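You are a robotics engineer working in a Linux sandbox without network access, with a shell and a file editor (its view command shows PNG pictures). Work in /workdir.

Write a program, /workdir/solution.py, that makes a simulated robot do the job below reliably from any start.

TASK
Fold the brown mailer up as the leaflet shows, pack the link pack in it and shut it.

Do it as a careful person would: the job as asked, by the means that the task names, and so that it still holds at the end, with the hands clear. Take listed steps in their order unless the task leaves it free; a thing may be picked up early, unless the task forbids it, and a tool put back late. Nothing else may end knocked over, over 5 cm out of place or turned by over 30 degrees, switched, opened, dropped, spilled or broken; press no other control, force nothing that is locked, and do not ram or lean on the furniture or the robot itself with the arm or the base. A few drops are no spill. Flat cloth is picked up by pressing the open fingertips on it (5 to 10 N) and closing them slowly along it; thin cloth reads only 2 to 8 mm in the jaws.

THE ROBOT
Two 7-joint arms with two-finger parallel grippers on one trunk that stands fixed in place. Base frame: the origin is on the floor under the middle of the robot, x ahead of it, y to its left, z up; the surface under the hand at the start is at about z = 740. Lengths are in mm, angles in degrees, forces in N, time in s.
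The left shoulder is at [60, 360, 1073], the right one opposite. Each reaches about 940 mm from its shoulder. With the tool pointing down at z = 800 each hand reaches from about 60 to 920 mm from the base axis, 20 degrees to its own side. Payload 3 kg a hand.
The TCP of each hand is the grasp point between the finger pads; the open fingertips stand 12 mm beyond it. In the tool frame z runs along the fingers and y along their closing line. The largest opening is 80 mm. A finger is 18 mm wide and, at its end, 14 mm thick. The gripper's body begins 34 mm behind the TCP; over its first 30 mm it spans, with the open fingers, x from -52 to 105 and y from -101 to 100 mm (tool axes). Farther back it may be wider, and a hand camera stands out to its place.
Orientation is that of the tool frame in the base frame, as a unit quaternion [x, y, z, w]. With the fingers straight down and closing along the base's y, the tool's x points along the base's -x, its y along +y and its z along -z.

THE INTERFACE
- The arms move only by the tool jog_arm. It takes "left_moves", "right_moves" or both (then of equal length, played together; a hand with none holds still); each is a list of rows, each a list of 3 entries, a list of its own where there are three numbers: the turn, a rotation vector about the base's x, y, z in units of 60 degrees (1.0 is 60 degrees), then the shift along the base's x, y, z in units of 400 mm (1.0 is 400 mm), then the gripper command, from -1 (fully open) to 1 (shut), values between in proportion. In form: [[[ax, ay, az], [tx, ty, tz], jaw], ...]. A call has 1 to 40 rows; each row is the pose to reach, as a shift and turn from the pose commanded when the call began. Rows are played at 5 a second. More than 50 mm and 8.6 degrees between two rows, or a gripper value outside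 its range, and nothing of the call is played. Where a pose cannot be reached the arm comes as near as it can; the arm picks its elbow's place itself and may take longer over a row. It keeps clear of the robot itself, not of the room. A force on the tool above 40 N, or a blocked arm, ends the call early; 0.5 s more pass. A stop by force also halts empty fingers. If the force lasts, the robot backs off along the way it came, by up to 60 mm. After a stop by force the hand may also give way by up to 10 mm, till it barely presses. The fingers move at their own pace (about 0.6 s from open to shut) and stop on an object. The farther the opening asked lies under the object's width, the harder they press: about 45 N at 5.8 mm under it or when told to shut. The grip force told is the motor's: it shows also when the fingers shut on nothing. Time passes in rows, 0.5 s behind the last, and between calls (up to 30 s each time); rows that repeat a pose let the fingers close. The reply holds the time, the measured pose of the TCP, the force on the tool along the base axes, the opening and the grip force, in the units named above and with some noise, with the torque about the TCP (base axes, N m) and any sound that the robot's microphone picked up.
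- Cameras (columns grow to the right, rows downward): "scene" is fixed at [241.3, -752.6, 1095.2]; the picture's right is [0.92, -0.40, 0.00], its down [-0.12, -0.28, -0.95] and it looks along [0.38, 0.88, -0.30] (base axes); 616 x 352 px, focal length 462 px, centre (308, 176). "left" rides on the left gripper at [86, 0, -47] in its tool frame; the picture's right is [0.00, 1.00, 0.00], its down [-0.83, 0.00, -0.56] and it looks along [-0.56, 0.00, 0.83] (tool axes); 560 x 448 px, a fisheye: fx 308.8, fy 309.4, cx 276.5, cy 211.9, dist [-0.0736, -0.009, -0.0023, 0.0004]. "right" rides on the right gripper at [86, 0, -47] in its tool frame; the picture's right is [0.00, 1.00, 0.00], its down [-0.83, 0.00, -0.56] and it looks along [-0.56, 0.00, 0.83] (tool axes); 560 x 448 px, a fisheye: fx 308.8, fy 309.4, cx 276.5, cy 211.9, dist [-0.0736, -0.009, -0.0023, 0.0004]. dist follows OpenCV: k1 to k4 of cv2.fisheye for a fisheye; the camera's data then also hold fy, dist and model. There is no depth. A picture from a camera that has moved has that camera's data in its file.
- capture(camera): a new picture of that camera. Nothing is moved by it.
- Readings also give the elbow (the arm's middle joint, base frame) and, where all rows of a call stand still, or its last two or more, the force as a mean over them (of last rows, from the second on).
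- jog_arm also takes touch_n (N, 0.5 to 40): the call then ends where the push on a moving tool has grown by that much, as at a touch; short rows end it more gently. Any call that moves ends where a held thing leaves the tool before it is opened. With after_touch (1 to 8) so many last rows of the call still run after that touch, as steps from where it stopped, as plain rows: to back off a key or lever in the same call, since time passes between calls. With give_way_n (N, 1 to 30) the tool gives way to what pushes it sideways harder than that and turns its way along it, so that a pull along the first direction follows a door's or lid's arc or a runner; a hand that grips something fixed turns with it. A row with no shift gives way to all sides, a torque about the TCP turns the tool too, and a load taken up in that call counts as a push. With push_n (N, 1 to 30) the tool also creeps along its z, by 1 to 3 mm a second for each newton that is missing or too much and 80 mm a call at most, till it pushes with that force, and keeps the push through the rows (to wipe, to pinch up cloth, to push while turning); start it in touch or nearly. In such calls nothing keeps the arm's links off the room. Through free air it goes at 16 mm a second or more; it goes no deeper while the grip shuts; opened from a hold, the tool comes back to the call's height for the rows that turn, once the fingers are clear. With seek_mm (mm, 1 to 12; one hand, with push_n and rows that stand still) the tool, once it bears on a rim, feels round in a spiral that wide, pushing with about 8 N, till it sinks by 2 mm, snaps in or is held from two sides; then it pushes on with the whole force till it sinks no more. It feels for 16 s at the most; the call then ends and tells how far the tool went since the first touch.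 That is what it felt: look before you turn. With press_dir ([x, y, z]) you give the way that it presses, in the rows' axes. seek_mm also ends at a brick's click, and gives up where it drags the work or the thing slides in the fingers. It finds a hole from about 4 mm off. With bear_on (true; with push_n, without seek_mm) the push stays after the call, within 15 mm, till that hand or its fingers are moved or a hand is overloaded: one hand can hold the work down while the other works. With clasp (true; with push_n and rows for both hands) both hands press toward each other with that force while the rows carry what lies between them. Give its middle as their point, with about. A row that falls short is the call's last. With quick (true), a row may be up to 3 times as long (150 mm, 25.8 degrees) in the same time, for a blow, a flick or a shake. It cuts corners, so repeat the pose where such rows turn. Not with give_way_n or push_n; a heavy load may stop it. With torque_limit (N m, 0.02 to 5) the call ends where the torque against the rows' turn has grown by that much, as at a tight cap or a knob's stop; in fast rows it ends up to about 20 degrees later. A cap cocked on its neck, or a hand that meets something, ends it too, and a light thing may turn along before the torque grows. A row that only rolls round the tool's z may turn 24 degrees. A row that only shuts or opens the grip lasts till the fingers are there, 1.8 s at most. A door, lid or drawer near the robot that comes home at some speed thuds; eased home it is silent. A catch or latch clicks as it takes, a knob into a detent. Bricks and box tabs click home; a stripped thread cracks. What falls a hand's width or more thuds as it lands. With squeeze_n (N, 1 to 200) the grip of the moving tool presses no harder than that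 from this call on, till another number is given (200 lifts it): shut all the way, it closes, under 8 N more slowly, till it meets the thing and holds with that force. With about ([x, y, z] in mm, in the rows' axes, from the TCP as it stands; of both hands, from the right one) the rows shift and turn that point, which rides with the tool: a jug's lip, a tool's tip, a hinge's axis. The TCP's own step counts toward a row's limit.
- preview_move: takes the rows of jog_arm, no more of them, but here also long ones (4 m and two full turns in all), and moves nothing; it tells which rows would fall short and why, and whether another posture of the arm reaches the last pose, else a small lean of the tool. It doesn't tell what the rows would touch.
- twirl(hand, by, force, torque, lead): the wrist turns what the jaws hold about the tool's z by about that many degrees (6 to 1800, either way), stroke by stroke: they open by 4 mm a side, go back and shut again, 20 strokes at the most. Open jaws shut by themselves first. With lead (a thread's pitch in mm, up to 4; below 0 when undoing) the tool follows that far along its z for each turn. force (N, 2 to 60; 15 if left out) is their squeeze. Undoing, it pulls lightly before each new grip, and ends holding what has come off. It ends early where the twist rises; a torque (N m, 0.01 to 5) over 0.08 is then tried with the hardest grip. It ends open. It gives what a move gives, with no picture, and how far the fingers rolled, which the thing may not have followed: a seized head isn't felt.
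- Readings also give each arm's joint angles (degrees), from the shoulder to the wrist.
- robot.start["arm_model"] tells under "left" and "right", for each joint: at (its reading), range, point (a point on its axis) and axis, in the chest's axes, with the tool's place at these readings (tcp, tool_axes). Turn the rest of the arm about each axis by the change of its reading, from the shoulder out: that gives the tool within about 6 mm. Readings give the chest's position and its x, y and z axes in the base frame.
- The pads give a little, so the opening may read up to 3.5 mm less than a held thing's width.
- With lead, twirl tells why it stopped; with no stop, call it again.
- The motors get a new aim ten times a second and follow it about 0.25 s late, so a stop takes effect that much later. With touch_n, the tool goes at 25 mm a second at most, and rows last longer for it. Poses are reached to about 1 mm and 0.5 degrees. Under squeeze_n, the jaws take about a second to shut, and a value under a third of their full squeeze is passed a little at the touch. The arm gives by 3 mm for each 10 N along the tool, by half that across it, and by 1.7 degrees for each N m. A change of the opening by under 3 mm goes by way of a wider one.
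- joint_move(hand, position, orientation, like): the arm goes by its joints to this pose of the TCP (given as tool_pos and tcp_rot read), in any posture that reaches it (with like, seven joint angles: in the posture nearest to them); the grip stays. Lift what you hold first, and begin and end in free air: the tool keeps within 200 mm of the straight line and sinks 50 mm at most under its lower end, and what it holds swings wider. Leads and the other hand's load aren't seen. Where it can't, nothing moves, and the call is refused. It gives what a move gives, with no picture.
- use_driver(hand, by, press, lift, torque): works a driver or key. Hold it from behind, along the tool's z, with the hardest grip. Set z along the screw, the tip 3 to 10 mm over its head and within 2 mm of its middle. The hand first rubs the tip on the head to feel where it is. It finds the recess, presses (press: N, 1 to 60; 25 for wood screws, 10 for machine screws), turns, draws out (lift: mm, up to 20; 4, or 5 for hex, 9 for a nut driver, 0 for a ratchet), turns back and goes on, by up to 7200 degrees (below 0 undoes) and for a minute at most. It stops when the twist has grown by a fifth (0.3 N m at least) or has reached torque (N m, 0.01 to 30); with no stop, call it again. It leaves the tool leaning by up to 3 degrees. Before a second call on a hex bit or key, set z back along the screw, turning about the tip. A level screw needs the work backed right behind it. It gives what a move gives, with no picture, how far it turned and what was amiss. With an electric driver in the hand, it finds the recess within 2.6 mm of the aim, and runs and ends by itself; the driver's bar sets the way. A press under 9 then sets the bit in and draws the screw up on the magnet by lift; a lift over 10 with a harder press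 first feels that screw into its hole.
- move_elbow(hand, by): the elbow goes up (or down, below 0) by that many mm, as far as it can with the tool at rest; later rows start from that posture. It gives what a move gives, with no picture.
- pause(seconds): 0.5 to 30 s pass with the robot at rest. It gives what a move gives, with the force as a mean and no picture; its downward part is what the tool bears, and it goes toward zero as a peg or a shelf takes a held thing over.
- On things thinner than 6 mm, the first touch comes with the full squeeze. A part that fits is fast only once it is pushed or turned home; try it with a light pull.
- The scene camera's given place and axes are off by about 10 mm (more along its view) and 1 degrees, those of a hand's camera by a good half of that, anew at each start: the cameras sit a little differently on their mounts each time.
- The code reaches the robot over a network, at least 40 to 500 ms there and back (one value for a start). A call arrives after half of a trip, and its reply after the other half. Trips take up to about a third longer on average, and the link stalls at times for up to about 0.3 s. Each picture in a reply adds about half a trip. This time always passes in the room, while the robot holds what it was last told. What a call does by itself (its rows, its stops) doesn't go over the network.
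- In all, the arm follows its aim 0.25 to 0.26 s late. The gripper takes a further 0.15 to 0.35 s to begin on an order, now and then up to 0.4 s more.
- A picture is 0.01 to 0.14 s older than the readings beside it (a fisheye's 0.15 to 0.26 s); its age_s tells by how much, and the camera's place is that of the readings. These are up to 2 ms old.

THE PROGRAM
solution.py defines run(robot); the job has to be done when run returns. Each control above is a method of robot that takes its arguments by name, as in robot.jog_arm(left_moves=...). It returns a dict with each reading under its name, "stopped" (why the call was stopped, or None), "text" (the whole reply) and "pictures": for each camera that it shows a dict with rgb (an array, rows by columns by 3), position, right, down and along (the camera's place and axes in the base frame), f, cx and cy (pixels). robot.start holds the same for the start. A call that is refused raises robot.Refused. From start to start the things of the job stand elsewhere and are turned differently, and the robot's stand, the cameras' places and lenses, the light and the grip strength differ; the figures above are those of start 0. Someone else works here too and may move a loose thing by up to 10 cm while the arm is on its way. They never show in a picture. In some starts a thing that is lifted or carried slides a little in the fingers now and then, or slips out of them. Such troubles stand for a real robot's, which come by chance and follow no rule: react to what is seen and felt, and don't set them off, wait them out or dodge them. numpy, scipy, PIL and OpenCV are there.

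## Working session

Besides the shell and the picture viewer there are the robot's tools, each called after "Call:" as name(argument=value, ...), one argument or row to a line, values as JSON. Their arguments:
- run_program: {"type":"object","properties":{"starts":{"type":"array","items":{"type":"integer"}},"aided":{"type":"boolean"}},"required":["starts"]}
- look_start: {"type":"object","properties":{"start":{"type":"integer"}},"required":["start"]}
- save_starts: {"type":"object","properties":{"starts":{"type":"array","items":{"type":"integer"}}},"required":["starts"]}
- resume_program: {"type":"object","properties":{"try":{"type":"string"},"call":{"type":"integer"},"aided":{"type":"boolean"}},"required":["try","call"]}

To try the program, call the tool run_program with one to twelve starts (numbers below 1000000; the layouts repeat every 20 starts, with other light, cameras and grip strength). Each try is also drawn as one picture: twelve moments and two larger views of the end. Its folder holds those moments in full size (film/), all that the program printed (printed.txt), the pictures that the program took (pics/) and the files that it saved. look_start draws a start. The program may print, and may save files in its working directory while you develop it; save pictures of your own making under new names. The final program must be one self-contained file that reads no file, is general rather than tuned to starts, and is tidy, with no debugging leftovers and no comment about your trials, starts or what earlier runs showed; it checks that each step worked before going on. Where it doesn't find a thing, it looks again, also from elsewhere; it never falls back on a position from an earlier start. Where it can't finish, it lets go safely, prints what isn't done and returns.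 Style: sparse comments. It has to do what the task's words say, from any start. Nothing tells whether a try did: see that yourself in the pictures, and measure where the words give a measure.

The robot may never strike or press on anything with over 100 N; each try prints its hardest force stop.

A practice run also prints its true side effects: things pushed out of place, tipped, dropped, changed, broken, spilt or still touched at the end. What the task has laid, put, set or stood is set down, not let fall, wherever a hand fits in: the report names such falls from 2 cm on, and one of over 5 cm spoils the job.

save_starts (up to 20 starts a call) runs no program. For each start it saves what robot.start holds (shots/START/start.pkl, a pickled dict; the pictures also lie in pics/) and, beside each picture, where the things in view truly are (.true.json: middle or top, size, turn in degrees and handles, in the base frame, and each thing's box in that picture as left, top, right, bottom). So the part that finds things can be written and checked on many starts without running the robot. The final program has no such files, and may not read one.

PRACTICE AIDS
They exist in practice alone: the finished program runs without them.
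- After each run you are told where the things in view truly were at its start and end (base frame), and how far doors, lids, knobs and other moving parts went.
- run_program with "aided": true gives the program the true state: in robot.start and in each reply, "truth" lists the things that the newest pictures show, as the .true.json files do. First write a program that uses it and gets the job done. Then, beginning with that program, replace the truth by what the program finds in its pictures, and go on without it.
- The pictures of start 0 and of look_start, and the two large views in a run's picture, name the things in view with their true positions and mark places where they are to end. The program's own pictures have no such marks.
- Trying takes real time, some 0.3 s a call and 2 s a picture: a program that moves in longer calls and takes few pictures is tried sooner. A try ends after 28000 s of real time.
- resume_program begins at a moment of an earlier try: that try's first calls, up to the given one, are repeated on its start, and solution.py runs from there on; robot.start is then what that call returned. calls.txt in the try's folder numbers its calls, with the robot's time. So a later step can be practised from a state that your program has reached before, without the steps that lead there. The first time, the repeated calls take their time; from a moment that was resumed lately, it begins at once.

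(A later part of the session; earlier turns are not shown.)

Call:
run_program(
  starts=[29,39,42,26,23,24,37,38],
  aided=true,
)

```text
start 29: the program ran to its end; ended at 783 s after 384 calls; force stops 1, the hardest at 40 N; side effects: none; picture: runs/059_start29/film.png
truly, at the start (base frame, mm): brown mailer middle [422.0, -45.0, 741.0], turned 169.0 degrees; link pack middle [577.0, 206.0, 755.0], turned -28.0 degrees; brown mailer inside top [422.0, -49.0, 743.0], turned 169.0 degrees; brown mailer left lid wing middle [480.0, -210.0, 741.0], turned to 0.0 degrees (shut 90.0, open 0.0); brown mailer left back ear middle [508.0, -138.0, 741.0], turned to 0.0 degrees (shut 90.0, open 0.0); leaflet middle [786.0, -165.0, 873.0], turned -99.0 degrees; brown mailer left inner wall middle [581.0, -77.0, 741.0], turned to -0.0 degrees (shut 90.0, open 0.0); brown mailer left wall top middle [555.0, -71.0, 741.0], turned to -0.0 degrees (shut 90.0, open 0.0); brown mailer left outer wall middle [528.0, -66.0, 741.0], turned to -0.0 degrees (shut 90.0, open 0.0); brown mailer lid middle [393.0, -192.0, 741.0], turned to -0.0 degrees (shut 90.0, open 0.0); brown mailer back wall middle [408.0, -119.0, 741.0], turned to -0.0 degrees (shut 90.0, open 0.0); brown mailer tuck flap middle [379.0, -260.0, 741.0], turned to -0.0 degrees (shut 90.0, open 0.0); brown mailer left front ear middle [537.0, 8.0, 741.0], turned to -0.0 degrees (shut 90.0, open 0.0); brown mailer right lid wing middle [306.0, -175.0, 741.0], turned to 0.0 degrees (shut 90.0, open 0.0); brown mailer front wall middle [437.0, 29.0, 741.0], turned to 0.0 degrees (shut 90.0, open 0.0); brown mailer right back ear middle [308.0, -98.0, 741.0], turned to 0.0 degrees (shut 90.0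, open 0.0)
truly, at the end (base frame, mm): brown mailer inside top [455.0, -74.0, 743.0], turned -90.0 degrees; brown mailer right wall top middle [451.0, -155.0, 790.0], turned to 89.8 degrees (shut 90.0, open 0.0); brown mailer right outer wall middle [451.0, -158.0, 766.0], turned to 89.4 degrees (shut 90.0, open 0.0); brown mailer right front ear middle [420.0, -155.0, 766.0], turned to 89.4 degrees (shut 90.0, open 0.0); brown mailer right lid wing middle [451.0, -147.0, 770.0], turned to 88.6 degrees (shut 90.0, open 0.0); brown mailer right inner wall middle [451.0, -151.0, 766.0], turned to 89.3 degrees (shut 90.0, open 0.0); brown mailer lid middle [451.0, -74.0, 787.0], turned to 91.0 degrees (shut 90.0, open 0.0); brown mailer left wall top middle [451.0, 6.0, 789.0], turned to 90.8 degrees (shut 90.0, open 0.0); brown mailer tuck flap middle [402.0, -75.0, 764.0], turned to 88.3 degrees (shut 90.0, open 0.0); brown mailer front wall middle [397.0, -75.0, 765.0], turned to 84.0 degrees (shut 90.0, open 0.0); brown mailer left outer wall middle [451.0, 9.0, 766.0], turned to 89.4 degrees (shut 90.0, open 0.0); brown mailer back wall middle [502.0, -74.0, 766.0], turned to 91.6 degrees (shut 90.0, open 0.0); brown mailer left front ear middle [419.0, 6.0, 766.0], turned to 89.4 degrees (shut 90.0, open 0.0); brown mailer left inner wall middle [451.0, 2.0, 766.0], turned to 88.4 degrees (shut 90.0, open 0.0); brown mailer left lid wing middle [451.0, -2.0, 770.0], turned to 89.9 degrees (shut 90.0, open 0.0); leaflet middle [786.0, -165.0, 873.0], turned -99.0 degrees
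truly, parts that move: brown mailer left lid wing turns from 90 (shut) to 0 (open) degrees: 0 at the start, 0 to 170.2 on the way, 89.9 at the end; brown mailer left back ear turns from 90 (shut) to 0 (open) degrees: 0 at the start, -44.1 to 172 on the way, 89.4 at the end; brown mailer left inner wall turns from 90 (shut) to 0 (open) degrees: -0 at the start, -0 to 108.2 on the way, 88.4 at the end; brown mailer left wall top turns from 90 (shut) to 0 (open) degrees: -0 at the start, -0.4 to 98.7 on the way, 90.8 at the end; brown mailer left outer wall turns from 90 (shut) to 0 (open) degrees: -0 at the start, -0 to 90.6 on the way, 89.4 at the end; brown mailer lid turns from 90 (shut) to 0 (open) degrees: -0 at the start, -81.1 to 91 on the way, 91 at the end; brown mailer back wall turns from 90 (shut) to 0 (open) degrees: -0 at the start, -0 to 153.1 on the way, 91.6 at the end; brown mailer tuck flap turns from 90 (shut) to 0 (open) degrees: -0 at the start, -0.7 to 106.9 on the way, 88.3 at the end

start 39: the program ran to its end; ended at 723 s after 368 calls; force stops 0; side effects: none; picture: runs/059_start39/film.png
truly, at the start (base frame, mm): brown mailer middle [479.0, 0.0, 741.0], turned 94.0 degrees; link pack middle [473.0, 294.0, 755.0], turned -28.0 degrees; brown mailer inside top [475.0, 0.0, 743.0], turned 94.0 degrees; brown mailer left front ear middle [560.0, -97.0, 741.0], turned to -0.0 degrees (shut 90.0, open 0.0); brown mailer left outer wall middle [487.0, -107.0, 741.0], turned to -0.0 degrees (shut 90.0, open 0.0); brown mailer left wall top middle [489.0, -135.0, 741.0], turned to -0.0 degrees (shut 90.0, open 0.0); brown mailer left inner wall middle [490.0, -161.0, 741.0], turned to 0.0 degrees (shut 90.0, open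 0.0); brown mailer front wall middle [554.0, 5.0, 741.0], turned to 0.0 degrees (shut 90.0, open 0.0); brown mailer left back ear middle [412.0, -107.0, 741.0], turned to 0.0 degrees (shut 90.0, open 0.0); brown mailer right inner wall middle [468.0, 161.0, 741.0], turned to 0.0 degrees (shut 90.0, open 0.0); brown mailer back wall middle [404.0, -5.0, 741.0], turned to -0.0 degrees (shut 90.0, open 0.0); leaflet middle [816.0, -56.0, 873.0], turned -99.0 degrees; brown mailer right wall top middle [470.0, 135.0, 741.0], turned to -0.0 degrees (shut 90.0, open 0.0); brown mailer left lid wing middle [335.0, -99.0, 741.0], turned to 0.0 degrees (shut 90.0, open 0.0); brown mailer right front ear middle [547.0, 107.0, 741.0], turned to -0.0 degrees (shut 90.0, open 0.0); brown mailer right outer wall middle [472.0, 107.0, 741.0], turned to -0.0 degrees (shut 90.0, open 0.0)
truly, at the end (base frame, mm): brown mailer inside top [482.0, -70.0, 743.0], turned -90.0 degrees; brown mailer right wall top middle [478.0, -150.0, 789.0], turned to 91.7 degrees (shut 90.0, open 0.0); brown mailer right front ear middle [446.0, -151.0, 766.0], turned to 89.4 degrees (shut 90.0, open 0.0); brown mailer right outer wall middle [478.0, -154.0, 766.0], turned to 89.4 degrees (shut 90.0, open 0.0); brown mailer right inner wall middle [478.0, -147.0, 766.0], turned to 87.5 degrees (shut 90.0, open 0.0); brown mailer right lid wing middle [478.0, -141.0, 770.0], turned to 92.8 degrees (shut 90.0, open 0.0); brown mailer left wall top middle [477.0, 10.0, 790.0], turned to 87.5 degrees (shut 90.0, open 0.0); brown mailer lid middle [478.0, -70.0, 787.0], turned to 91.0 degrees (shut 90.0, open 0.0); brown mailer left outer wall middle [477.0, 13.0, 766.0], turned to 89.4 degrees (shut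 90.0, open 0.0); brown mailer left front ear middle [446.0, 10.0, 766.0], turned to 89.4 degrees (shut 90.0, open 0.0); brown mailer front wall middle [424.0, -70.0, 765.0], turned to 84.3 degrees (shut 90.0, open 0.0); brown mailer tuck flap middle [429.0, -71.0, 765.0], turned to 88.3 degrees (shut 90.0, open 0.0); brown mailer left inner wall middle [477.0, 6.0, 767.0], turned to 91.6 degrees (shut 90.0, open 0.0); brown mailer left lid wing middle [477.0, 2.0, 770.0], turned to 88.8 degrees (shut 90.0, open 0.0); brown mailer back wall middle [529.0, -70.0, 766.0], turned to 91.6 degrees (shut 90.0, open 0.0)
truly, parts that move: brown mailer left front ear turns from 90 (shut) to 0 (open) degrees: -0 at the start, -61.5 to 164.5 on the way, 89.4 at the end; brown mailer left outer wall turns from 90 (shut) to 0 (open) degrees: -0 at the start, -0 to 90.3 on the way, 89.4 at the end; brown mailer left wall top turns from 90 (shut) to 0 (open) degrees: -0 at the start, -0.3 to 98.1 on the way, 87.5 at the end; brown mailer left inner wall turns from 90 (shut) to 0 (open) degrees: 0 at the start, 0 to 107.7 on the way, 91.6 at the end; brown mailer front wall turns from 90 (shut) to 0 (open) degrees: 0 at the start, 0 to 155.7 on the way, 84.3 at the end; brown mailer left back ear turns from 90 (shut) to 0 (open) degrees: 0 at the start, -54 to 172 on the way, 89.4 at the end; brown mailer right inner wall turns from 90 (shut) to 0 (open) degrees: 0 at the start, 0 to 105.7 on the way, 87.5 at the end; brown mailer back wall turns from 90 (shut) to 0 (open) degrees: -0 at the start, -0 to 155.6 on the way, 91.6 at the end

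start 42: the program ran to its end; ended at 825 s after 412 calls; force stops 1, the hardest at 40 N; side effects: none; picture: runs/059_start42/film.png
truly, at the start (base frame, mm): brown mailer middle [409.0, 27.0, 741.0], turned -142.0 degrees; link pack middle [502.0, 256.0, 755.0], turned 55.0 degrees; brown mailer inside top [412.0, 24.0, 743.0], turned -142.0 degrees; brown mailer left front ear middle [444.0, 148.0, 741.0], turned to -0.0 degrees (shut 90.0, open 0.0); brown mailer left inner wall middle [536.0, 126.0, 741.0], turned to 0.0 degrees (shut 90.0, open 0.0); brown mailer left wall top middle [516.0, 110.0, 741.0], turned to -0.0 degrees (shut 90.0, open 0.0); brown mailer back wall middle [456.0, -33.0, 741.0], turned to -0.0 degrees (shut 90.0, open 0.0); brown mailer right back ear middle [375.0, -94.0, 741.0], turned to 0.0 degrees (shut 90.0, open 0.0); brown mailer left outer wall middle [494.0, 93.0, 741.0], turned to -0.0 degrees (shut 90.0, open 0.0); brown mailer right outer wall middle [325.0, -39.0, 741.0], turned to -0.0 degrees (shut 90.0, open 0.0); brown mailer right lid wing middle [432.0, -147.0, 741.0], turned to 0.0 degrees (shut 90.0, open 0.0); brown mailer lid middle [502.0, -91.0, 741.0], turned to -0.0 degrees (shut 90.0, open 0.0); brown mailer right wall top middle [303.0, -56.0, 741.0], turned to -0.0 degrees (shut 90.0, open 0.0); brown mailer right inner wall middle [282.0, -73.0, 741.0], turned to 0.0 degrees (shut 90.0, open 0.0); brown mailer front wall middle [363.0, 86.0, 741.0], turned to 0.0 degrees (shut 90.0, open 0.0); brown mailer right front ear middle [283.0, 22.0, 741.0], turned to -0.0 degrees (shut 90.0, open 0.0)
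truly, at the end (base frame, mm): brown mailer inside top [482.0, -75.0, 743.0], turned -89.0 degrees; brown mailer right wall top middle [480.0, -156.0, 789.0], turned to 95.0 degrees (shut 90.0, open 0.0); brown mailer right front ear middle [449.0, -156.0, 766.0], turned to 89.4 degrees (shut 90.0, open 0.0); brown mailer right outer wall middle [480.0, -159.0, 766.0], turned to 89.4 degrees (shut 90.0, open 0.0); brown mailer right lid wing middle [480.0, -148.0, 770.0], turned to 88.9 degrees (shut 90.0, open 0.0); brown mailer right inner wall middle [480.0, -152.0, 766.0], turned to 84.1 degrees (shut 90.0, open 0.0); brown mailer lid middle [478.0, -75.0, 787.0], turned to 91.0 degrees (shut 90.0, open 0.0); brown mailer left wall top middle [477.0, 5.0, 789.0], turned to 90.8 degrees (shut 90.0, open 0.0); brown mailer front wall middle [425.0, -76.0, 765.0], turned to 85.3 degrees (shut 90.0, open 0.0); brown mailer tuck flap middle [429.0, -77.0, 764.0], turned to 88.3 degrees (shut 90.0, open 0.0); brown mailer left outer wall middle [476.0, 8.0, 766.0], turned to 89.4 degrees (shut 90.0, open 0.0); brown mailer left front ear middle [445.0, 4.0, 766.0], turned to 89.4 degrees (shut 90.0, open 0.0); brown mailer back wall middle [529.0, -74.0, 766.0], turned to 91.6 degrees (shut 90.0, open 0.0); brown mailer left inner wall middle [477.0, 1.0, 766.0], turned to 88.3 degrees (shut 90.0, open 0.0); brown mailer left lid wing middle [477.0, -3.0, 770.0], turned to 88.6 degrees (shut 90.0, open 0.0)
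truly, parts that move: brown mailer left front ear turns from 90 (shut) to 0 (open) degrees: -0 at the start, -61.2 to 165.9 on the way, 89.4 at the end; brown mailer left inner wall turns from 90 (shut) to 0 (open) degrees: 0 at the start, 0 to 107.7 on the way, 88.3 at the end; brown mailer left wall top turns from 90 (shut) to 0 (open) degrees: -0 at the start, -0.4 to 98.4 on the way, 90.8 at the end; brown mailer back wall turns from 90 (shut) to 0 (open) degrees: -0 at the start, -0 to 154.8 on the way, 91.6 at the end; brown mailer right back ear turns from 90 (shut) to 0 (open) degrees: 0 at the start, -50.1 to 169.8 on the way, 89.4 at the end; brown mailer left outer wall turns from 90 (shut) to 0 (open) degrees: -0 at the start, -0 to 90.3 on the way, 89.4 at the end; brown mailer right outer wall turns from 90 (shut) to 0 (open) degrees: -0 at the start, -0 to 90.5 on the way, 89.4 at the end; brown mailer right lid wing turns from 90 (shut) to 0 (open) degrees: 0 at the start, -0.1 to 162.1 on the way, 88.9 at the end

start 26: the program ran to its end; ended at 781 s after 356 calls; force stops 0; side effects: none; picture: runs/059_start26/film.png
truly, at the start (base frame, mm): brown mailer middle [472.0, -36.0, 741.0], turned -135.0 degrees; link pack middle [579.0, 200.0, 755.0], turned -85.0 degrees; brown mailer inside top [474.0, -39.0, 743.0], turned -135.0 degrees; brown mailer right lid wing middle [515.0, -205.0, 741.0], turned to 0.0 degrees (shut 90.0, open 0.0); brown mailer lid middle [577.0, -142.0, 741.0], turned to -0.0 degrees (shut 90.0, open 0.0); brown mailer tuck flap middle [626.0, -191.0, 741.0], turned to -0.0 degrees (shut 90.0, open 0.0); brown mailer back wall middle [525.0, -89.0, 741.0], turned to -0.0 degrees (shut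 90.0, open 0.0); brown mailer right back ear middle [452.0, -160.0, 741.0], turned to 0.0 degrees (shut 90.0, open 0.0); brown mailer left lid wing middle [641.0, -80.0, 741.0], turned to 0.0 degrees (shut 90.0, open 0.0); brown mailer left back ear middle [596.0, -16.0, 741.0], turned to 0.0 degrees (shut 90.0, open 0.0); brown mailer right outer wall middle [395.0, -112.0, 741.0], turned to -0.0 degrees (shut 90.0, open 0.0); brown mailer right wall top middle [376.0, -131.0, 741.0], turned to -0.0 degrees (shut 90.0, open 0.0); brown mailer right inner wall middle [357.0, -150.0, 741.0], turned to 0.0 degrees (shut 90.0, open 0.0); leaflet middle [840.0, -117.0, 873.0], turned -71.0 degrees; brown mailer left outer wall middle [548.0, 40.0, 741.0], turned to -0.0 degrees (shut 90.0, open 0.0); brown mailer right front ear middle [347.0, -55.0, 741.0], turned to -0.0 degrees (shut 90.0, open 0.0)
truly, at the end (base frame, mm): brown mailer inside top [469.0, -75.0, 743.0], turned -90.0 degrees; brown mailer right wall top middle [464.0, -155.0, 789.0], turned to 95.0 degrees (shut 90.0, open 0.0); brown mailer right outer wall middle [464.0, -158.0, 766.0], turned to 89.4 degrees (shut 90.0, open 0.0); brown mailer right front ear middle [433.0, -155.0, 766.0], turned to 89.4 degrees (shut 90.0, open 0.0); brown mailer right lid wing middle [464.0, -147.0, 770.0], turned to 89.3 degrees (shut 90.0, open 0.0); brown mailer right inner wall middle [464.0, -151.0, 766.0], turned to 84.1 degrees (shut 90.0, open 0.0); brown mailer lid middle [465.0, -75.0, 787.0], turned to 91.0 degrees (shut 90.0, open 0.0); brown mailer left wall top middle [465.0, 5.0, 790.0], turned to 90.4 degrees (shut 90.0, open 0.0); brown mailer tuck flap middle [416.0, -75.0, 765.0], turned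 to 88.3 degrees (shut 90.0, open 0.0); brown mailer front wall middle [411.0, -74.0, 765.0], turned to 85.3 degrees (shut 90.0, open 0.0); brown mailer left outer wall middle [465.0, 9.0, 766.0], turned to 89.4 degrees (shut 90.0, open 0.0); brown mailer back wall middle [516.0, -75.0, 766.0], turned to 91.6 degrees (shut 90.0, open 0.0); brown mailer left front ear middle [434.0, 6.0, 766.0], turned to 89.4 degrees (shut 90.0, open 0.0); brown mailer left inner wall middle [465.0, 2.0, 766.0], turned to 88.7 degrees (shut 90.0, open 0.0); brown mailer left lid wing middle [465.0, -3.0, 770.0], turned to 91.4 degrees (shut 90.0, open 0.0)
truly, parts that move: brown mailer right lid wing turns from 90 (shut) to 0 (open) degrees: 0 at the start, 0 to 160.9 on the way, 89.3 at the end; brown mailer lid turns from 90 (shut) to 0 (open) degrees: -0 at the start, -82.3 to 91.1 on the way, 91 at the end; brown mailer tuck flap turns from 90 (shut) to 0 (open) degrees: -0 at the start, -0.4 to 108.7 on the way, 88.3 at the end; brown mailer back wall turns from 90 (shut) to 0 (open) degrees: -0 at the start, -0 to 154.8 on the way, 91.6 at the end; brown mailer right back ear turns from 90 (shut) to 0 (open) degrees: 0 at the start, -50.9 to 172 on the way, 89.4 at the end; brown mailer left lid wing turns from 90 (shut) to 0 (open) degrees: 0 at the start, 0 to 163.9 on the way, 91.4 at the end; brown mailer left back ear turns from 90 (shut) to 0 (open) degrees: 0 at the start, -50.9 to 169.7 on the way, 89.4 at the end; brown mailer right outer wall turns from 90 (shut) to 0 (open) degrees: -0 at the start, -0 to 90.5 on the way, 89.4 at the end

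start 23: the program ran to its end; ended at 737 s after 346 calls; force stops 0; side effects: none; picture: runs/059_start23/film.png
truly, at the start (base frame, mm): brown mailer middle [502.0, 66.0, 741.0], turned -177.0 degrees; link pack middle [399.0, 254.0, 755.0], turned -56.0 degrees; brown mailer inside top [502.0, 62.0, 743.0], turned -177.0 degrees; brown mailer front wall middle [499.0, 141.0, 741.0], turned to 0.0 degrees (shut 90.0, open 0.0); brown mailer right back ear middle [403.0, -13.0, 741.0], turned to 0.0 degrees (shut 90.0, open 0.0); brown mailer right lid wing middle [420.0, -89.0, 741.0], turned to 0.0 degrees (shut 90.0, open 0.0); brown mailer left front ear middle [601.0, 145.0, 741.0], turned to -0.0 degrees (shut 90.0, open 0.0); brown mailer right front ear middle [397.0, 135.0, 741.0], turned to -0.0 degrees (shut 90.0, open 0.0); brown mailer back wall middle [505.0, -10.0, 741.0], turned to -0.0 degrees (shut 90.0, open 0.0); brown mailer lid middle [509.0, -83.0, 741.0], turned to -0.0 degrees (shut 90.0, open 0.0); brown mailer right outer wall middle [395.0, 61.0, 741.0], turned to -0.0 degrees (shut 90.0, open 0.0); brown mailer right wall top middle [367.0, 60.0, 741.0], turned to -0.0 degrees (shut 90.0, open 0.0); brown mailer right inner wall middle [341.0, 59.0, 741.0], turned to 0.0 degrees (shut 90.0, open 0.0); brown mailer tuck flap middle [512.0, -153.0, 741.0], turned to -0.0 degrees (shut 90.0, open 0.0); brown mailer left outer wall middle [609.0, 71.0, 741.0], turned to -0.0 degrees (shut 90.0, open 0.0); brown mailer left lid wing middle [598.0, -80.0, 741.0], turned to 0.0 degrees (shut 90.0, open 0.0)
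truly, at the end (base frame, mm): brown mailer inside top [485.0, -75.0, 743.0], turned -91.0 degrees; brown mailer right wall top middle [480.0, -155.0, 789.0], turned to 94.9 degrees (shut 90.0, open 0.0); brown mailer right outer wall middle [480.0, -158.0, 766.0], turned to 89.4 degrees (shut 90.0, open 0.0); brown mailer right front ear middle [449.0, -154.0, 766.0], turned to 89.4 degrees (shut 90.0, open 0.0); brown mailer right lid wing middle [480.0, -147.0, 770.0], turned to 91.1 degrees (shut 90.0, open 0.0); brown mailer right inner wall middle [480.0, -151.0, 766.0], turned to 84.2 degrees (shut 90.0, open 0.0); brown mailer lid middle [482.0, -75.0, 787.0], turned to 90.9 degrees (shut 90.0, open 0.0); brown mailer left wall top middle [483.0, 5.0, 790.0], turned to 90.5 degrees (shut 90.0, open 0.0); brown mailer front wall middle [428.0, -74.0, 765.0], turned to 85.2 degrees (shut 90.0, open 0.0); brown mailer tuck flap middle [432.0, -74.0, 765.0], turned to 88.4 degrees (shut 90.0, open 0.0); brown mailer left front ear middle [451.0, 6.0, 766.0], turned to 89.4 degrees (shut 90.0, open 0.0); brown mailer left outer wall middle [483.0, 9.0, 766.0], turned to 89.4 degrees (shut 90.0, open 0.0); brown mailer back wall middle [532.0, -76.0, 766.0], turned to 91.6 degrees (shut 90.0, open 0.0); brown mailer left inner wall middle [483.0, 2.0, 766.0], turned to 88.6 degrees (shut 90.0, open 0.0); brown mailer left lid wing middle [482.0, -4.0, 770.0], turned to 94.1 degrees (shut 90.0, open 0.0)
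truly, parts that move: brown mailer front wall turns from 90 (shut) to 0 (open) degrees: 0 at the start, 0 to 156 on the way, 85.2 at the end; brown mailer right back ear turns from 90 (shut) to 0 (open) degrees: 0 at the start, -58.9 to 167 on the way, 89.4 at the end; brown mailer right lid wing turns from 90 (shut) to 0 (open) degrees: 0 at the start, 0 to 165.1 on the way, 91.1 at the end; brown mailer left front ear turns from 90 (shut) to 0 (open) degrees: -0 at the start, -62.6 to 159.6 on the way, 89.4 at the end; brown mailer right front ear turns from 90 (shut) to 0 (open) degrees: -0 at the start, -62.6 to 167 on the way, 89.4 at the end; brown mailer back wall turns from 90 (shut) to 0 (open) degrees: -0 at the start, -0 to 156.8 on the way, 91.6 at the end; brown mailer lid turns from 90 (shut) to 0 (open) degrees: -0 at the start, -83.4 to 91 on the way, 90.9 at the end; brown mailer right outer wall turns from 90 (shut) to 0 (open) degrees: -0 at the start, -0 to 90.6 on the way, 89.4 at the end

start 24: the program ran to its end; ended at 791 s after 354 calls; force stops 1, the hardest at 40 N; side effects: none; picture: runs/059_start24/film.png
truly, at the start (base frame, mm): brown mailer middle [422.0, -69.0, 741.0], turned -118.0 degrees; link pack middle [486.0, 260.0, 755.0], turned -82.0 degrees; brown mailer inside top [426.0, -71.0, 743.0], turned -118.0 degrees; brown mailer lid middle [554.0, -139.0, 741.0], turned to -0.0 degrees (shut 90.0, open 0.0); brown mailer back wall middle [489.0, -104.0, 741.0], turned to -0.0 degrees (shut 90.0, open 0.0); brown mailer right lid wing middle [514.0, -218.0, 741.0], turned to 0.0 degrees (shut 90.0, open 0.0); brown mailer tuck flap middle [616.0, -172.0, 741.0], turned to -0.0 degrees (shut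 90.0, open 0.0); brown mailer right back ear middle [440.0, -194.0, 741.0], turned to 0.0 degrees (shut 90.0, open 0.0); brown mailer left lid wing middle [597.0, -61.0, 741.0], turned to 0.0 degrees (shut 90.0, open 0.0); brown mailer left back ear middle [535.0, -14.0, 741.0], turned to 0.0 degrees (shut 90.0, open 0.0); leaflet middle [744.0, 14.0, 873.0], turned -81.0 degrees; brown mailer right outer wall middle [372.0, -164.0, 741.0], turned to -0.0 degrees (shut 90.0, open 0.0); brown mailer right wall top middle [359.0, -188.0, 741.0], turned to -0.0 degrees (shut 90.0, open 0.0); brown mailer left outer wall middle [472.0, 26.0, 741.0], turned to -0.0 degrees (shut 90.0, open 0.0); brown mailer right inner wall middle [347.0, -212.0, 741.0], turned to 0.0 degrees (shut 90.0, open 0.0); brown mailer left wall top middle [485.0, 50.0, 741.0], turned to -0.0 degrees (shut 90.0, open 0.0)
truly, at the end (base frame, mm): brown mailer inside top [415.0, -76.0, 743.0], turned -90.0 degrees; brown mailer right wall top middle [410.0, -156.0, 789.0], turned to 95.1 degrees (shut 90.0, open 0.0); brown mailer right outer wall middle [410.0, -160.0, 766.0], turned to 89.4 degrees (shut 90.0, open 0.0); brown mailer right lid wing middle [410.0, -148.0, 770.0], turned to 91.3 degrees (shut 90.0, open 0.0); brown mailer right inner wall middle [410.0, -152.0, 766.0], turned to 84.0 degrees (shut 90.0, open 0.0); brown mailer right front ear middle [379.0, -156.0, 766.0], turned to 89.4 degrees (shut 90.0, open 0.0); brown mailer lid middle [411.0, -76.0, 787.0], turned to 90.9 degrees (shut 90.0, open 0.0); brown mailer left wall top middle [411.0, 4.0, 790.0], turned to 90.5 degrees (shut 90.0, open 0.0); brown mailer back wall middle [462.0, -76.0, 766.0], turned to 91.6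 degrees (shut 90.0, open 0.0); brown mailer left outer wall middle [411.0, 8.0, 766.0], turned to 89.4 degrees (shut 90.0, open 0.0); brown mailer tuck flap middle [362.0, -76.0, 765.0], turned to 88.4 degrees (shut 90.0, open 0.0); brown mailer front wall middle [357.0, -76.0, 765.0], turned to 85.3 degrees (shut 90.0, open 0.0); brown mailer left inner wall middle [411.0, 0.0, 766.0], turned to 88.7 degrees (shut 90.0, open 0.0); brown mailer left front ear middle [380.0, 4.0, 766.0], turned to 89.4 degrees (shut 90.0, open 0.0); brown mailer left lid wing middle [411.0, -4.0, 770.0], turned to 91.5 degrees (shut 90.0, open 0.0)
truly, parts that move: brown mailer lid turns from 90 (shut) to 0 (open) degrees: -0 at the start, -84.5 to 91 on the way, 90.9 at the end; brown mailer back wall turns from 90 (shut) to 0 (open) degrees: -0 at the start, -0 to 155.5 on the way, 91.6 at the end; brown mailer right lid wing turns from 90 (shut) to 0 (open) degrees: 0 at the start, 0 to 163.3 on the way, 91.3 at the end; brown mailer tuck flap turns from 90 (shut) to 0 (open) degrees: -0 at the start, -0.5 to 110.9 on the way, 88.4 at the end; brown mailer right back ear turns from 90 (shut) to 0 (open) degrees: 0 at the start, -53.7 to 169.1 on the way, 89.4 at the end; brown mailer left lid wing turns from 90 (shut) to 0 (open) degrees: 0 at the start, 0 to 165.2 on the way, 91.5 at the end; brown mailer left back ear turns from 90 (shut) to 0 (open) degrees: 0 at the start, -53.7 to 172 on the way, 89.4 at the end; brown mailer right outer wall turns from 90 (shut) to 0 (open) degrees: -0 at the start, -0.1 to 90.2 on the way, 89.4 at the end

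start 37: the program ran to its end; ended at 702 s after 355 calls; force stops 0; side effects: none; picture: runs/059_start37/film.png
truly, at the start (base frame, mm): brown mailer middle [598.0, -18.0, 742.0], turned -131.0 degrees; link pack middle [580.0, 339.0, 755.0], turned -104.0 degrees; brown mailer inside top [601.0, -20.0, 743.0], turned -131.0 degrees; brown mailer right lid wing middle [652.0, -184.0, 742.0], turned to 0.0 degrees (shut 90.0, open 0.0); brown mailer right back ear middle [586.0, -143.0, 742.0], turned to -0.0 degrees (shut 90.0, open 0.0); brown mailer lid middle [710.0, -116.0, 742.0], turned to -0.0 degrees (shut 90.0, open 0.0); brown mailer back wall middle [654.0, -68.0, 742.0], turned to 0.0 degrees (shut 90.0, open 0.0); brown mailer right outer wall middle [527.0, -99.0, 742.0], turned to -0.0 degrees (shut 90.0, open 0.0); brown mailer right wall top middle [509.0, -119.0, 742.0], turned to -0.0 degrees (shut 90.0, open 0.0); brown mailer tuck flap middle [763.0, -163.0, 741.0], turned to 0.0 degrees (shut 90.0, open 0.0); brown mailer right inner wall middle [491.0, -139.0, 742.0], turned to -0.0 degrees (shut 90.0, open 0.0); brown mailer left front ear middle [609.0, 108.0, 742.0], turned to -0.0 degrees (shut 90.0, open 0.0); brown mailer left lid wing middle [770.0, -50.0, 742.0], turned to 0.0 degrees (shut 90.0, open 0.0); brown mailer front wall middle [541.0, 32.0, 742.0], turned to 0.0 degrees (shut 90.0, open 0.0); brown mailer right front ear middle [475.0, -46.0, 742.0], turned to -0.0 degrees (shut 90.0, open 0.0); brown mailer left back ear middle [721.0, 10.0, 742.0], turned to 0.0 degrees (shut 90.0, open 0.0)
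truly, at the end (base frame, mm): brown mailer inside top [481.0, -75.0, 743.0], turned -90.0 degrees; brown mailer right wall top middle [477.0, -155.0, 789.0], turned to 93.4 degrees (shut 90.0, open 0.0); brown mailer right front ear middle [446.0, -155.0, 766.0], turned to 89.4 degrees (shut 90.0, open 0.0); brown mailer right outer wall middle [477.0, -159.0, 766.0], turned to 89.4 degrees (shut 90.0, open 0.0); brown mailer right lid wing middle [477.0, -147.0, 770.0], turned to 89.1 degrees (shut 90.0, open 0.0); brown mailer right inner wall middle [477.0, -152.0, 766.0], turned to 85.7 degrees (shut 90.0, open 0.0); brown mailer lid middle [478.0, -75.0, 787.0], turned to 91.0 degrees (shut 90.0, open 0.0); brown mailer left wall top middle [478.0, 5.0, 790.0], turned to 90.0 degrees (shut 90.0, open 0.0); brown mailer front wall middle [424.0, -75.0, 765.0], turned to 84.9 degrees (shut 90.0, open 0.0); brown mailer tuck flap middle [428.0, -75.0, 765.0], turned to 88.3 degrees (shut 90.0, open 0.0); brown mailer left outer wall middle [478.0, 8.0, 766.0], turned to 89.4 degrees (shut 90.0, open 0.0); brown mailer left front ear middle [446.0, 5.0, 766.0], turned to 89.4 degrees (shut 90.0, open 0.0); brown mailer back wall middle [528.0, -75.0, 766.0], turned to 91.6 degrees (shut 90.0, open 0.0); brown mailer left inner wall middle [478.0, 1.0, 766.0], turned to 89.2 degrees (shut 90.0, open 0.0); brown mailer left lid wing middle [477.0, -3.0, 770.0], turned to 89.7 degrees (shut 90.0, open 0.0)
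truly, parts that move: brown mailer right lid wing turns from 90 (shut) to 0 (open) degrees: 0 at the start, 0 to 162.9 on the way, 89.1 at the end; brown mailer right back ear turns from 90 (shut) to 0 (open) degrees: -0 at the start, -43.3 to 169.6 on the way, 89.4 at the end; brown mailer lid turns from 90 (shut) to 0 (open) degrees: -0 at the start, -82.3 to 91 on the way, 91 at the end; brown mailer back wall turns from 90 (shut) to 0 (open) degrees: 0 at the start, -0.1 to 152.9 on the way, 91.6 at the end; brown mailer right outer wall turns from 90 (shut) to 0 (open) degrees: -0 at the start, -0 to 90.5 on the way, 89.4 at the end; brown mailer right wall top turns from 90 (shut) to 0 (open) degrees: -0 at the start, -0.3 to 98.4 on the way, 93.4 at the end; brown mailer tuck flap turns from 90 (shut) to 0 (open) degrees: 0 at the start, -0.4 to 108.6 on the way, 88.3 at the end; brown mailer right inner wall turns from 90 (shut) to 0 (open) degrees: -0 at the start, -0 to 108.8 on the way, 85.7 at the end

start 38: the program ran to its end; ended at 671 s after 350 calls; force stops 0; side effects: none; picture: runs/059_start38/film.png
truly, at the start (base frame, mm): brown mailer middle [521.0, -39.0, 741.0], turned 167.0 degrees; link pack middle [502.0, 355.0, 755.0], turned -78.0 degrees; brown mailer inside top [520.0, -43.0, 743.0], turned 167.0 degrees; brown mailer left lid wing middle [573.0, -206.0, 741.0], turned to 0.0 degrees (shut 90.0, open 0.0); brown mailer left back ear middle [603.0, -134.0, 741.0], turned to 0.0 degrees (shut 90.0, open 0.0); brown mailer left inner wall middle [678.0, -76.0, 741.0], turned to 0.0 degrees (shut 90.0, open 0.0); brown mailer left wall top middle [652.0, -70.0, 741.0], turned to -0.0 degrees (shut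 90.0, open 0.0); brown mailer left outer wall middle [625.0, -64.0, 741.0], turned to -0.0 degrees (shut 90.0, open 0.0); brown mailer lid middle [486.0, -184.0, 741.0], turned to -0.0 degrees (shut 90.0, open 0.0); brown mailer back wall middle [503.0, -113.0, 741.0], turned to -0.0 degrees (shut 90.0, open 0.0); brown mailer right front ear middle [438.0, 57.0, 741.0], turned to -0.0 degrees (shut 90.0, open 0.0); brown mailer tuck flap middle [470.0, -253.0, 741.0], turned to -0.0 degrees (shut 90.0, open 0.0); brown mailer left front ear middle [637.0, 10.0, 741.0], turned to -0.0 degrees (shut 90.0, open 0.0); brown mailer front wall middle [538.0, 34.0, 741.0], turned to 0.0 degrees (shut 90.0, open 0.0); brown mailer right lid wing middle [399.0, -165.0, 741.0], turned to 0.0 degrees (shut 90.0, open 0.0); brown mailer right wall top middle [389.0, -8.0, 741.0], turned to -0.0 degrees (shut 90.0, open 0.0)
truly, at the end (base frame, mm): brown mailer inside top [483.0, -80.0, 743.0], turned -90.0 degrees; brown mailer right wall top middle [479.0, -160.0, 789.0], turned to 95.0 degrees (shut 90.0, open 0.0); brown mailer right front ear middle [448.0, -160.0, 766.0], turned to 89.4 degrees (shut 90.0, open 0.0); brown mailer right outer wall middle [479.0, -163.0, 766.0], turned to 89.4 degrees (shut 90.0, open 0.0); brown mailer right lid wing middle [479.0, -152.0, 770.0], turned to 90.1 degrees (shut 90.0, open 0.0); brown mailer right inner wall middle [479.0, -156.0, 766.0], turned to 84.2 degrees (shut 90.0, open 0.0); brown mailer lid middle [480.0, -80.0, 787.0], turned to 91.0 degrees (shut 90.0, open 0.0); brown mailer front wall middle [426.0, -80.0, 765.0], turned to 85.2 degrees (shut 90.0, open 0.0); brown mailer tuck flap middle [430.0, -80.0,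 765.0], turned to 88.4 degrees (shut 90.0, open 0.0); brown mailer left wall top middle [480.0, 0.0, 790.0], turned to 90.4 degrees (shut 90.0, open 0.0); brown mailer back wall middle [530.0, -80.0, 766.0], turned to 91.6 degrees (shut 90.0, open 0.0); brown mailer left outer wall middle [480.0, 4.0, 766.0], turned to 89.4 degrees (shut 90.0, open 0.0); brown mailer left front ear middle [448.0, 0.0, 766.0], turned to 89.4 degrees (shut 90.0, open 0.0); brown mailer left inner wall middle [480.0, -3.0, 766.0], turned to 88.7 degrees (shut 90.0, open 0.0); brown mailer left lid wing middle [480.0, -8.0, 770.0], turned to 91.6 degrees (shut 90.0, open 0.0)
truly, parts that move: brown mailer left lid wing turns from 90 (shut) to 0 (open) degrees: 0 at the start, 0 to 172 on the way, 91.6 at the end; brown mailer left back ear turns from 90 (shut) to 0 (open) degrees: 0 at the start, -58.1 to 172 on the way, 89.4 at the end; brown mailer left inner wall turns from 90 (shut) to 0 (open) degrees: 0 at the start, 0 to 109.6 on the way, 88.7 at the end; brown mailer left wall top turns from 90 (shut) to 0 (open) degrees: -0 at the start, -0.1 to 98.7 on the way, 90.4 at the end; brown mailer left outer wall turns from 90 (shut) to 0 (open) degrees: -0 at the start, -0 to 90.4 on the way, 89.4 at the end; brown mailer lid turns from 90 (shut) to 0 (open) degrees: -0 at the start, -82.5 to 91 on the way, 91 at the end; brown mailer back wall turns from 90 (shut) to 0 (open) degrees: -0 at the start, -0.1 to 156.8 on the way, 91.6 at the end; brown mailer right front ear turns from 90 (shut) to 0 (open) degrees: -0 at the start, -59.3 to 165.5 on the way, 89.4 at the end
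```

```bash
cd /workdir && ls && ./sm 059 && wc -l dev/core.py dev/eye.py dev/job.py && cat mk
```

```text
__pycache__
clr
dev
ev
fs
lg
lk
lq
lr
mk
mkd
mont
pics
pz
runs
shots
sm
solution.py
start0
view
## 059_start23
== end 346 735.9 F85 B92 L91 T88
## 059_start24
! STOP 51 raise_front:122 row 2 (left hand): 40 N 
# look 63 take_front:177<raise_back:221 m=0.061 d [0.4,-0.6,-0.2] B0/0 L0/-0 lfe0/-29 rfe0/-29 2.3s
! STOP 274 fold_wing:427 row 1 (left hand): the held thing left the tool
== end 354 789.5 F85 B92 L91 T88
## 059_start26
! STOP 276 fold_wing:427 row 1 (left hand): the held thing left the tool
== end 356 780.0 F85 B92 L91 T88
## 059_start29
! TROUBLE 17 survey:23 the views of the blank disagree
! STOP 40 raise_front:108 row 15 (left hand): 40 N 
! STOP 305 fold_wing:427 row 1 (left hand): the held thing left the tool
== end 384 782.4 F84 B92 L91 T88
## 059_start37
! STOP 275 fold_wing:427 row 1 (left hand): the held thing left the tool
== end 355 701.6 F85 B92 L91 T88
## 059_start38
== end 350 670.4 F85 B92 L91 T88
## 059_start39
== end 368 722.4 F84 B92 L91 T88
## 059_start42
! TROUBLE 44 raise_front:117 the front wall slipped off the finger
! REFUSED 59 raise_front:100 it found no way there; nothing moved
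! STOP 97 raise_front:121 stopped (right hand): 40 N 
! TROUBLE 97 raise_front:121 stopped (right hand): 40 N 
! REFUSED 102 withdraw:559 it found no way there; nothing moved
! STOP 357 fold_wing:428 row 2 (right hand): the held thing left the tool
== end 412 823.9 F85 B92 L91 T88
  342 dev/core.py
  304 dev/eye.py
  601 dev/job.py
 1247 total
#!/bin/sh
cd /workdir; for f in "$@"; do cat dev/$f.py; done > solution.py; python3 -m py_compile solution.py
```

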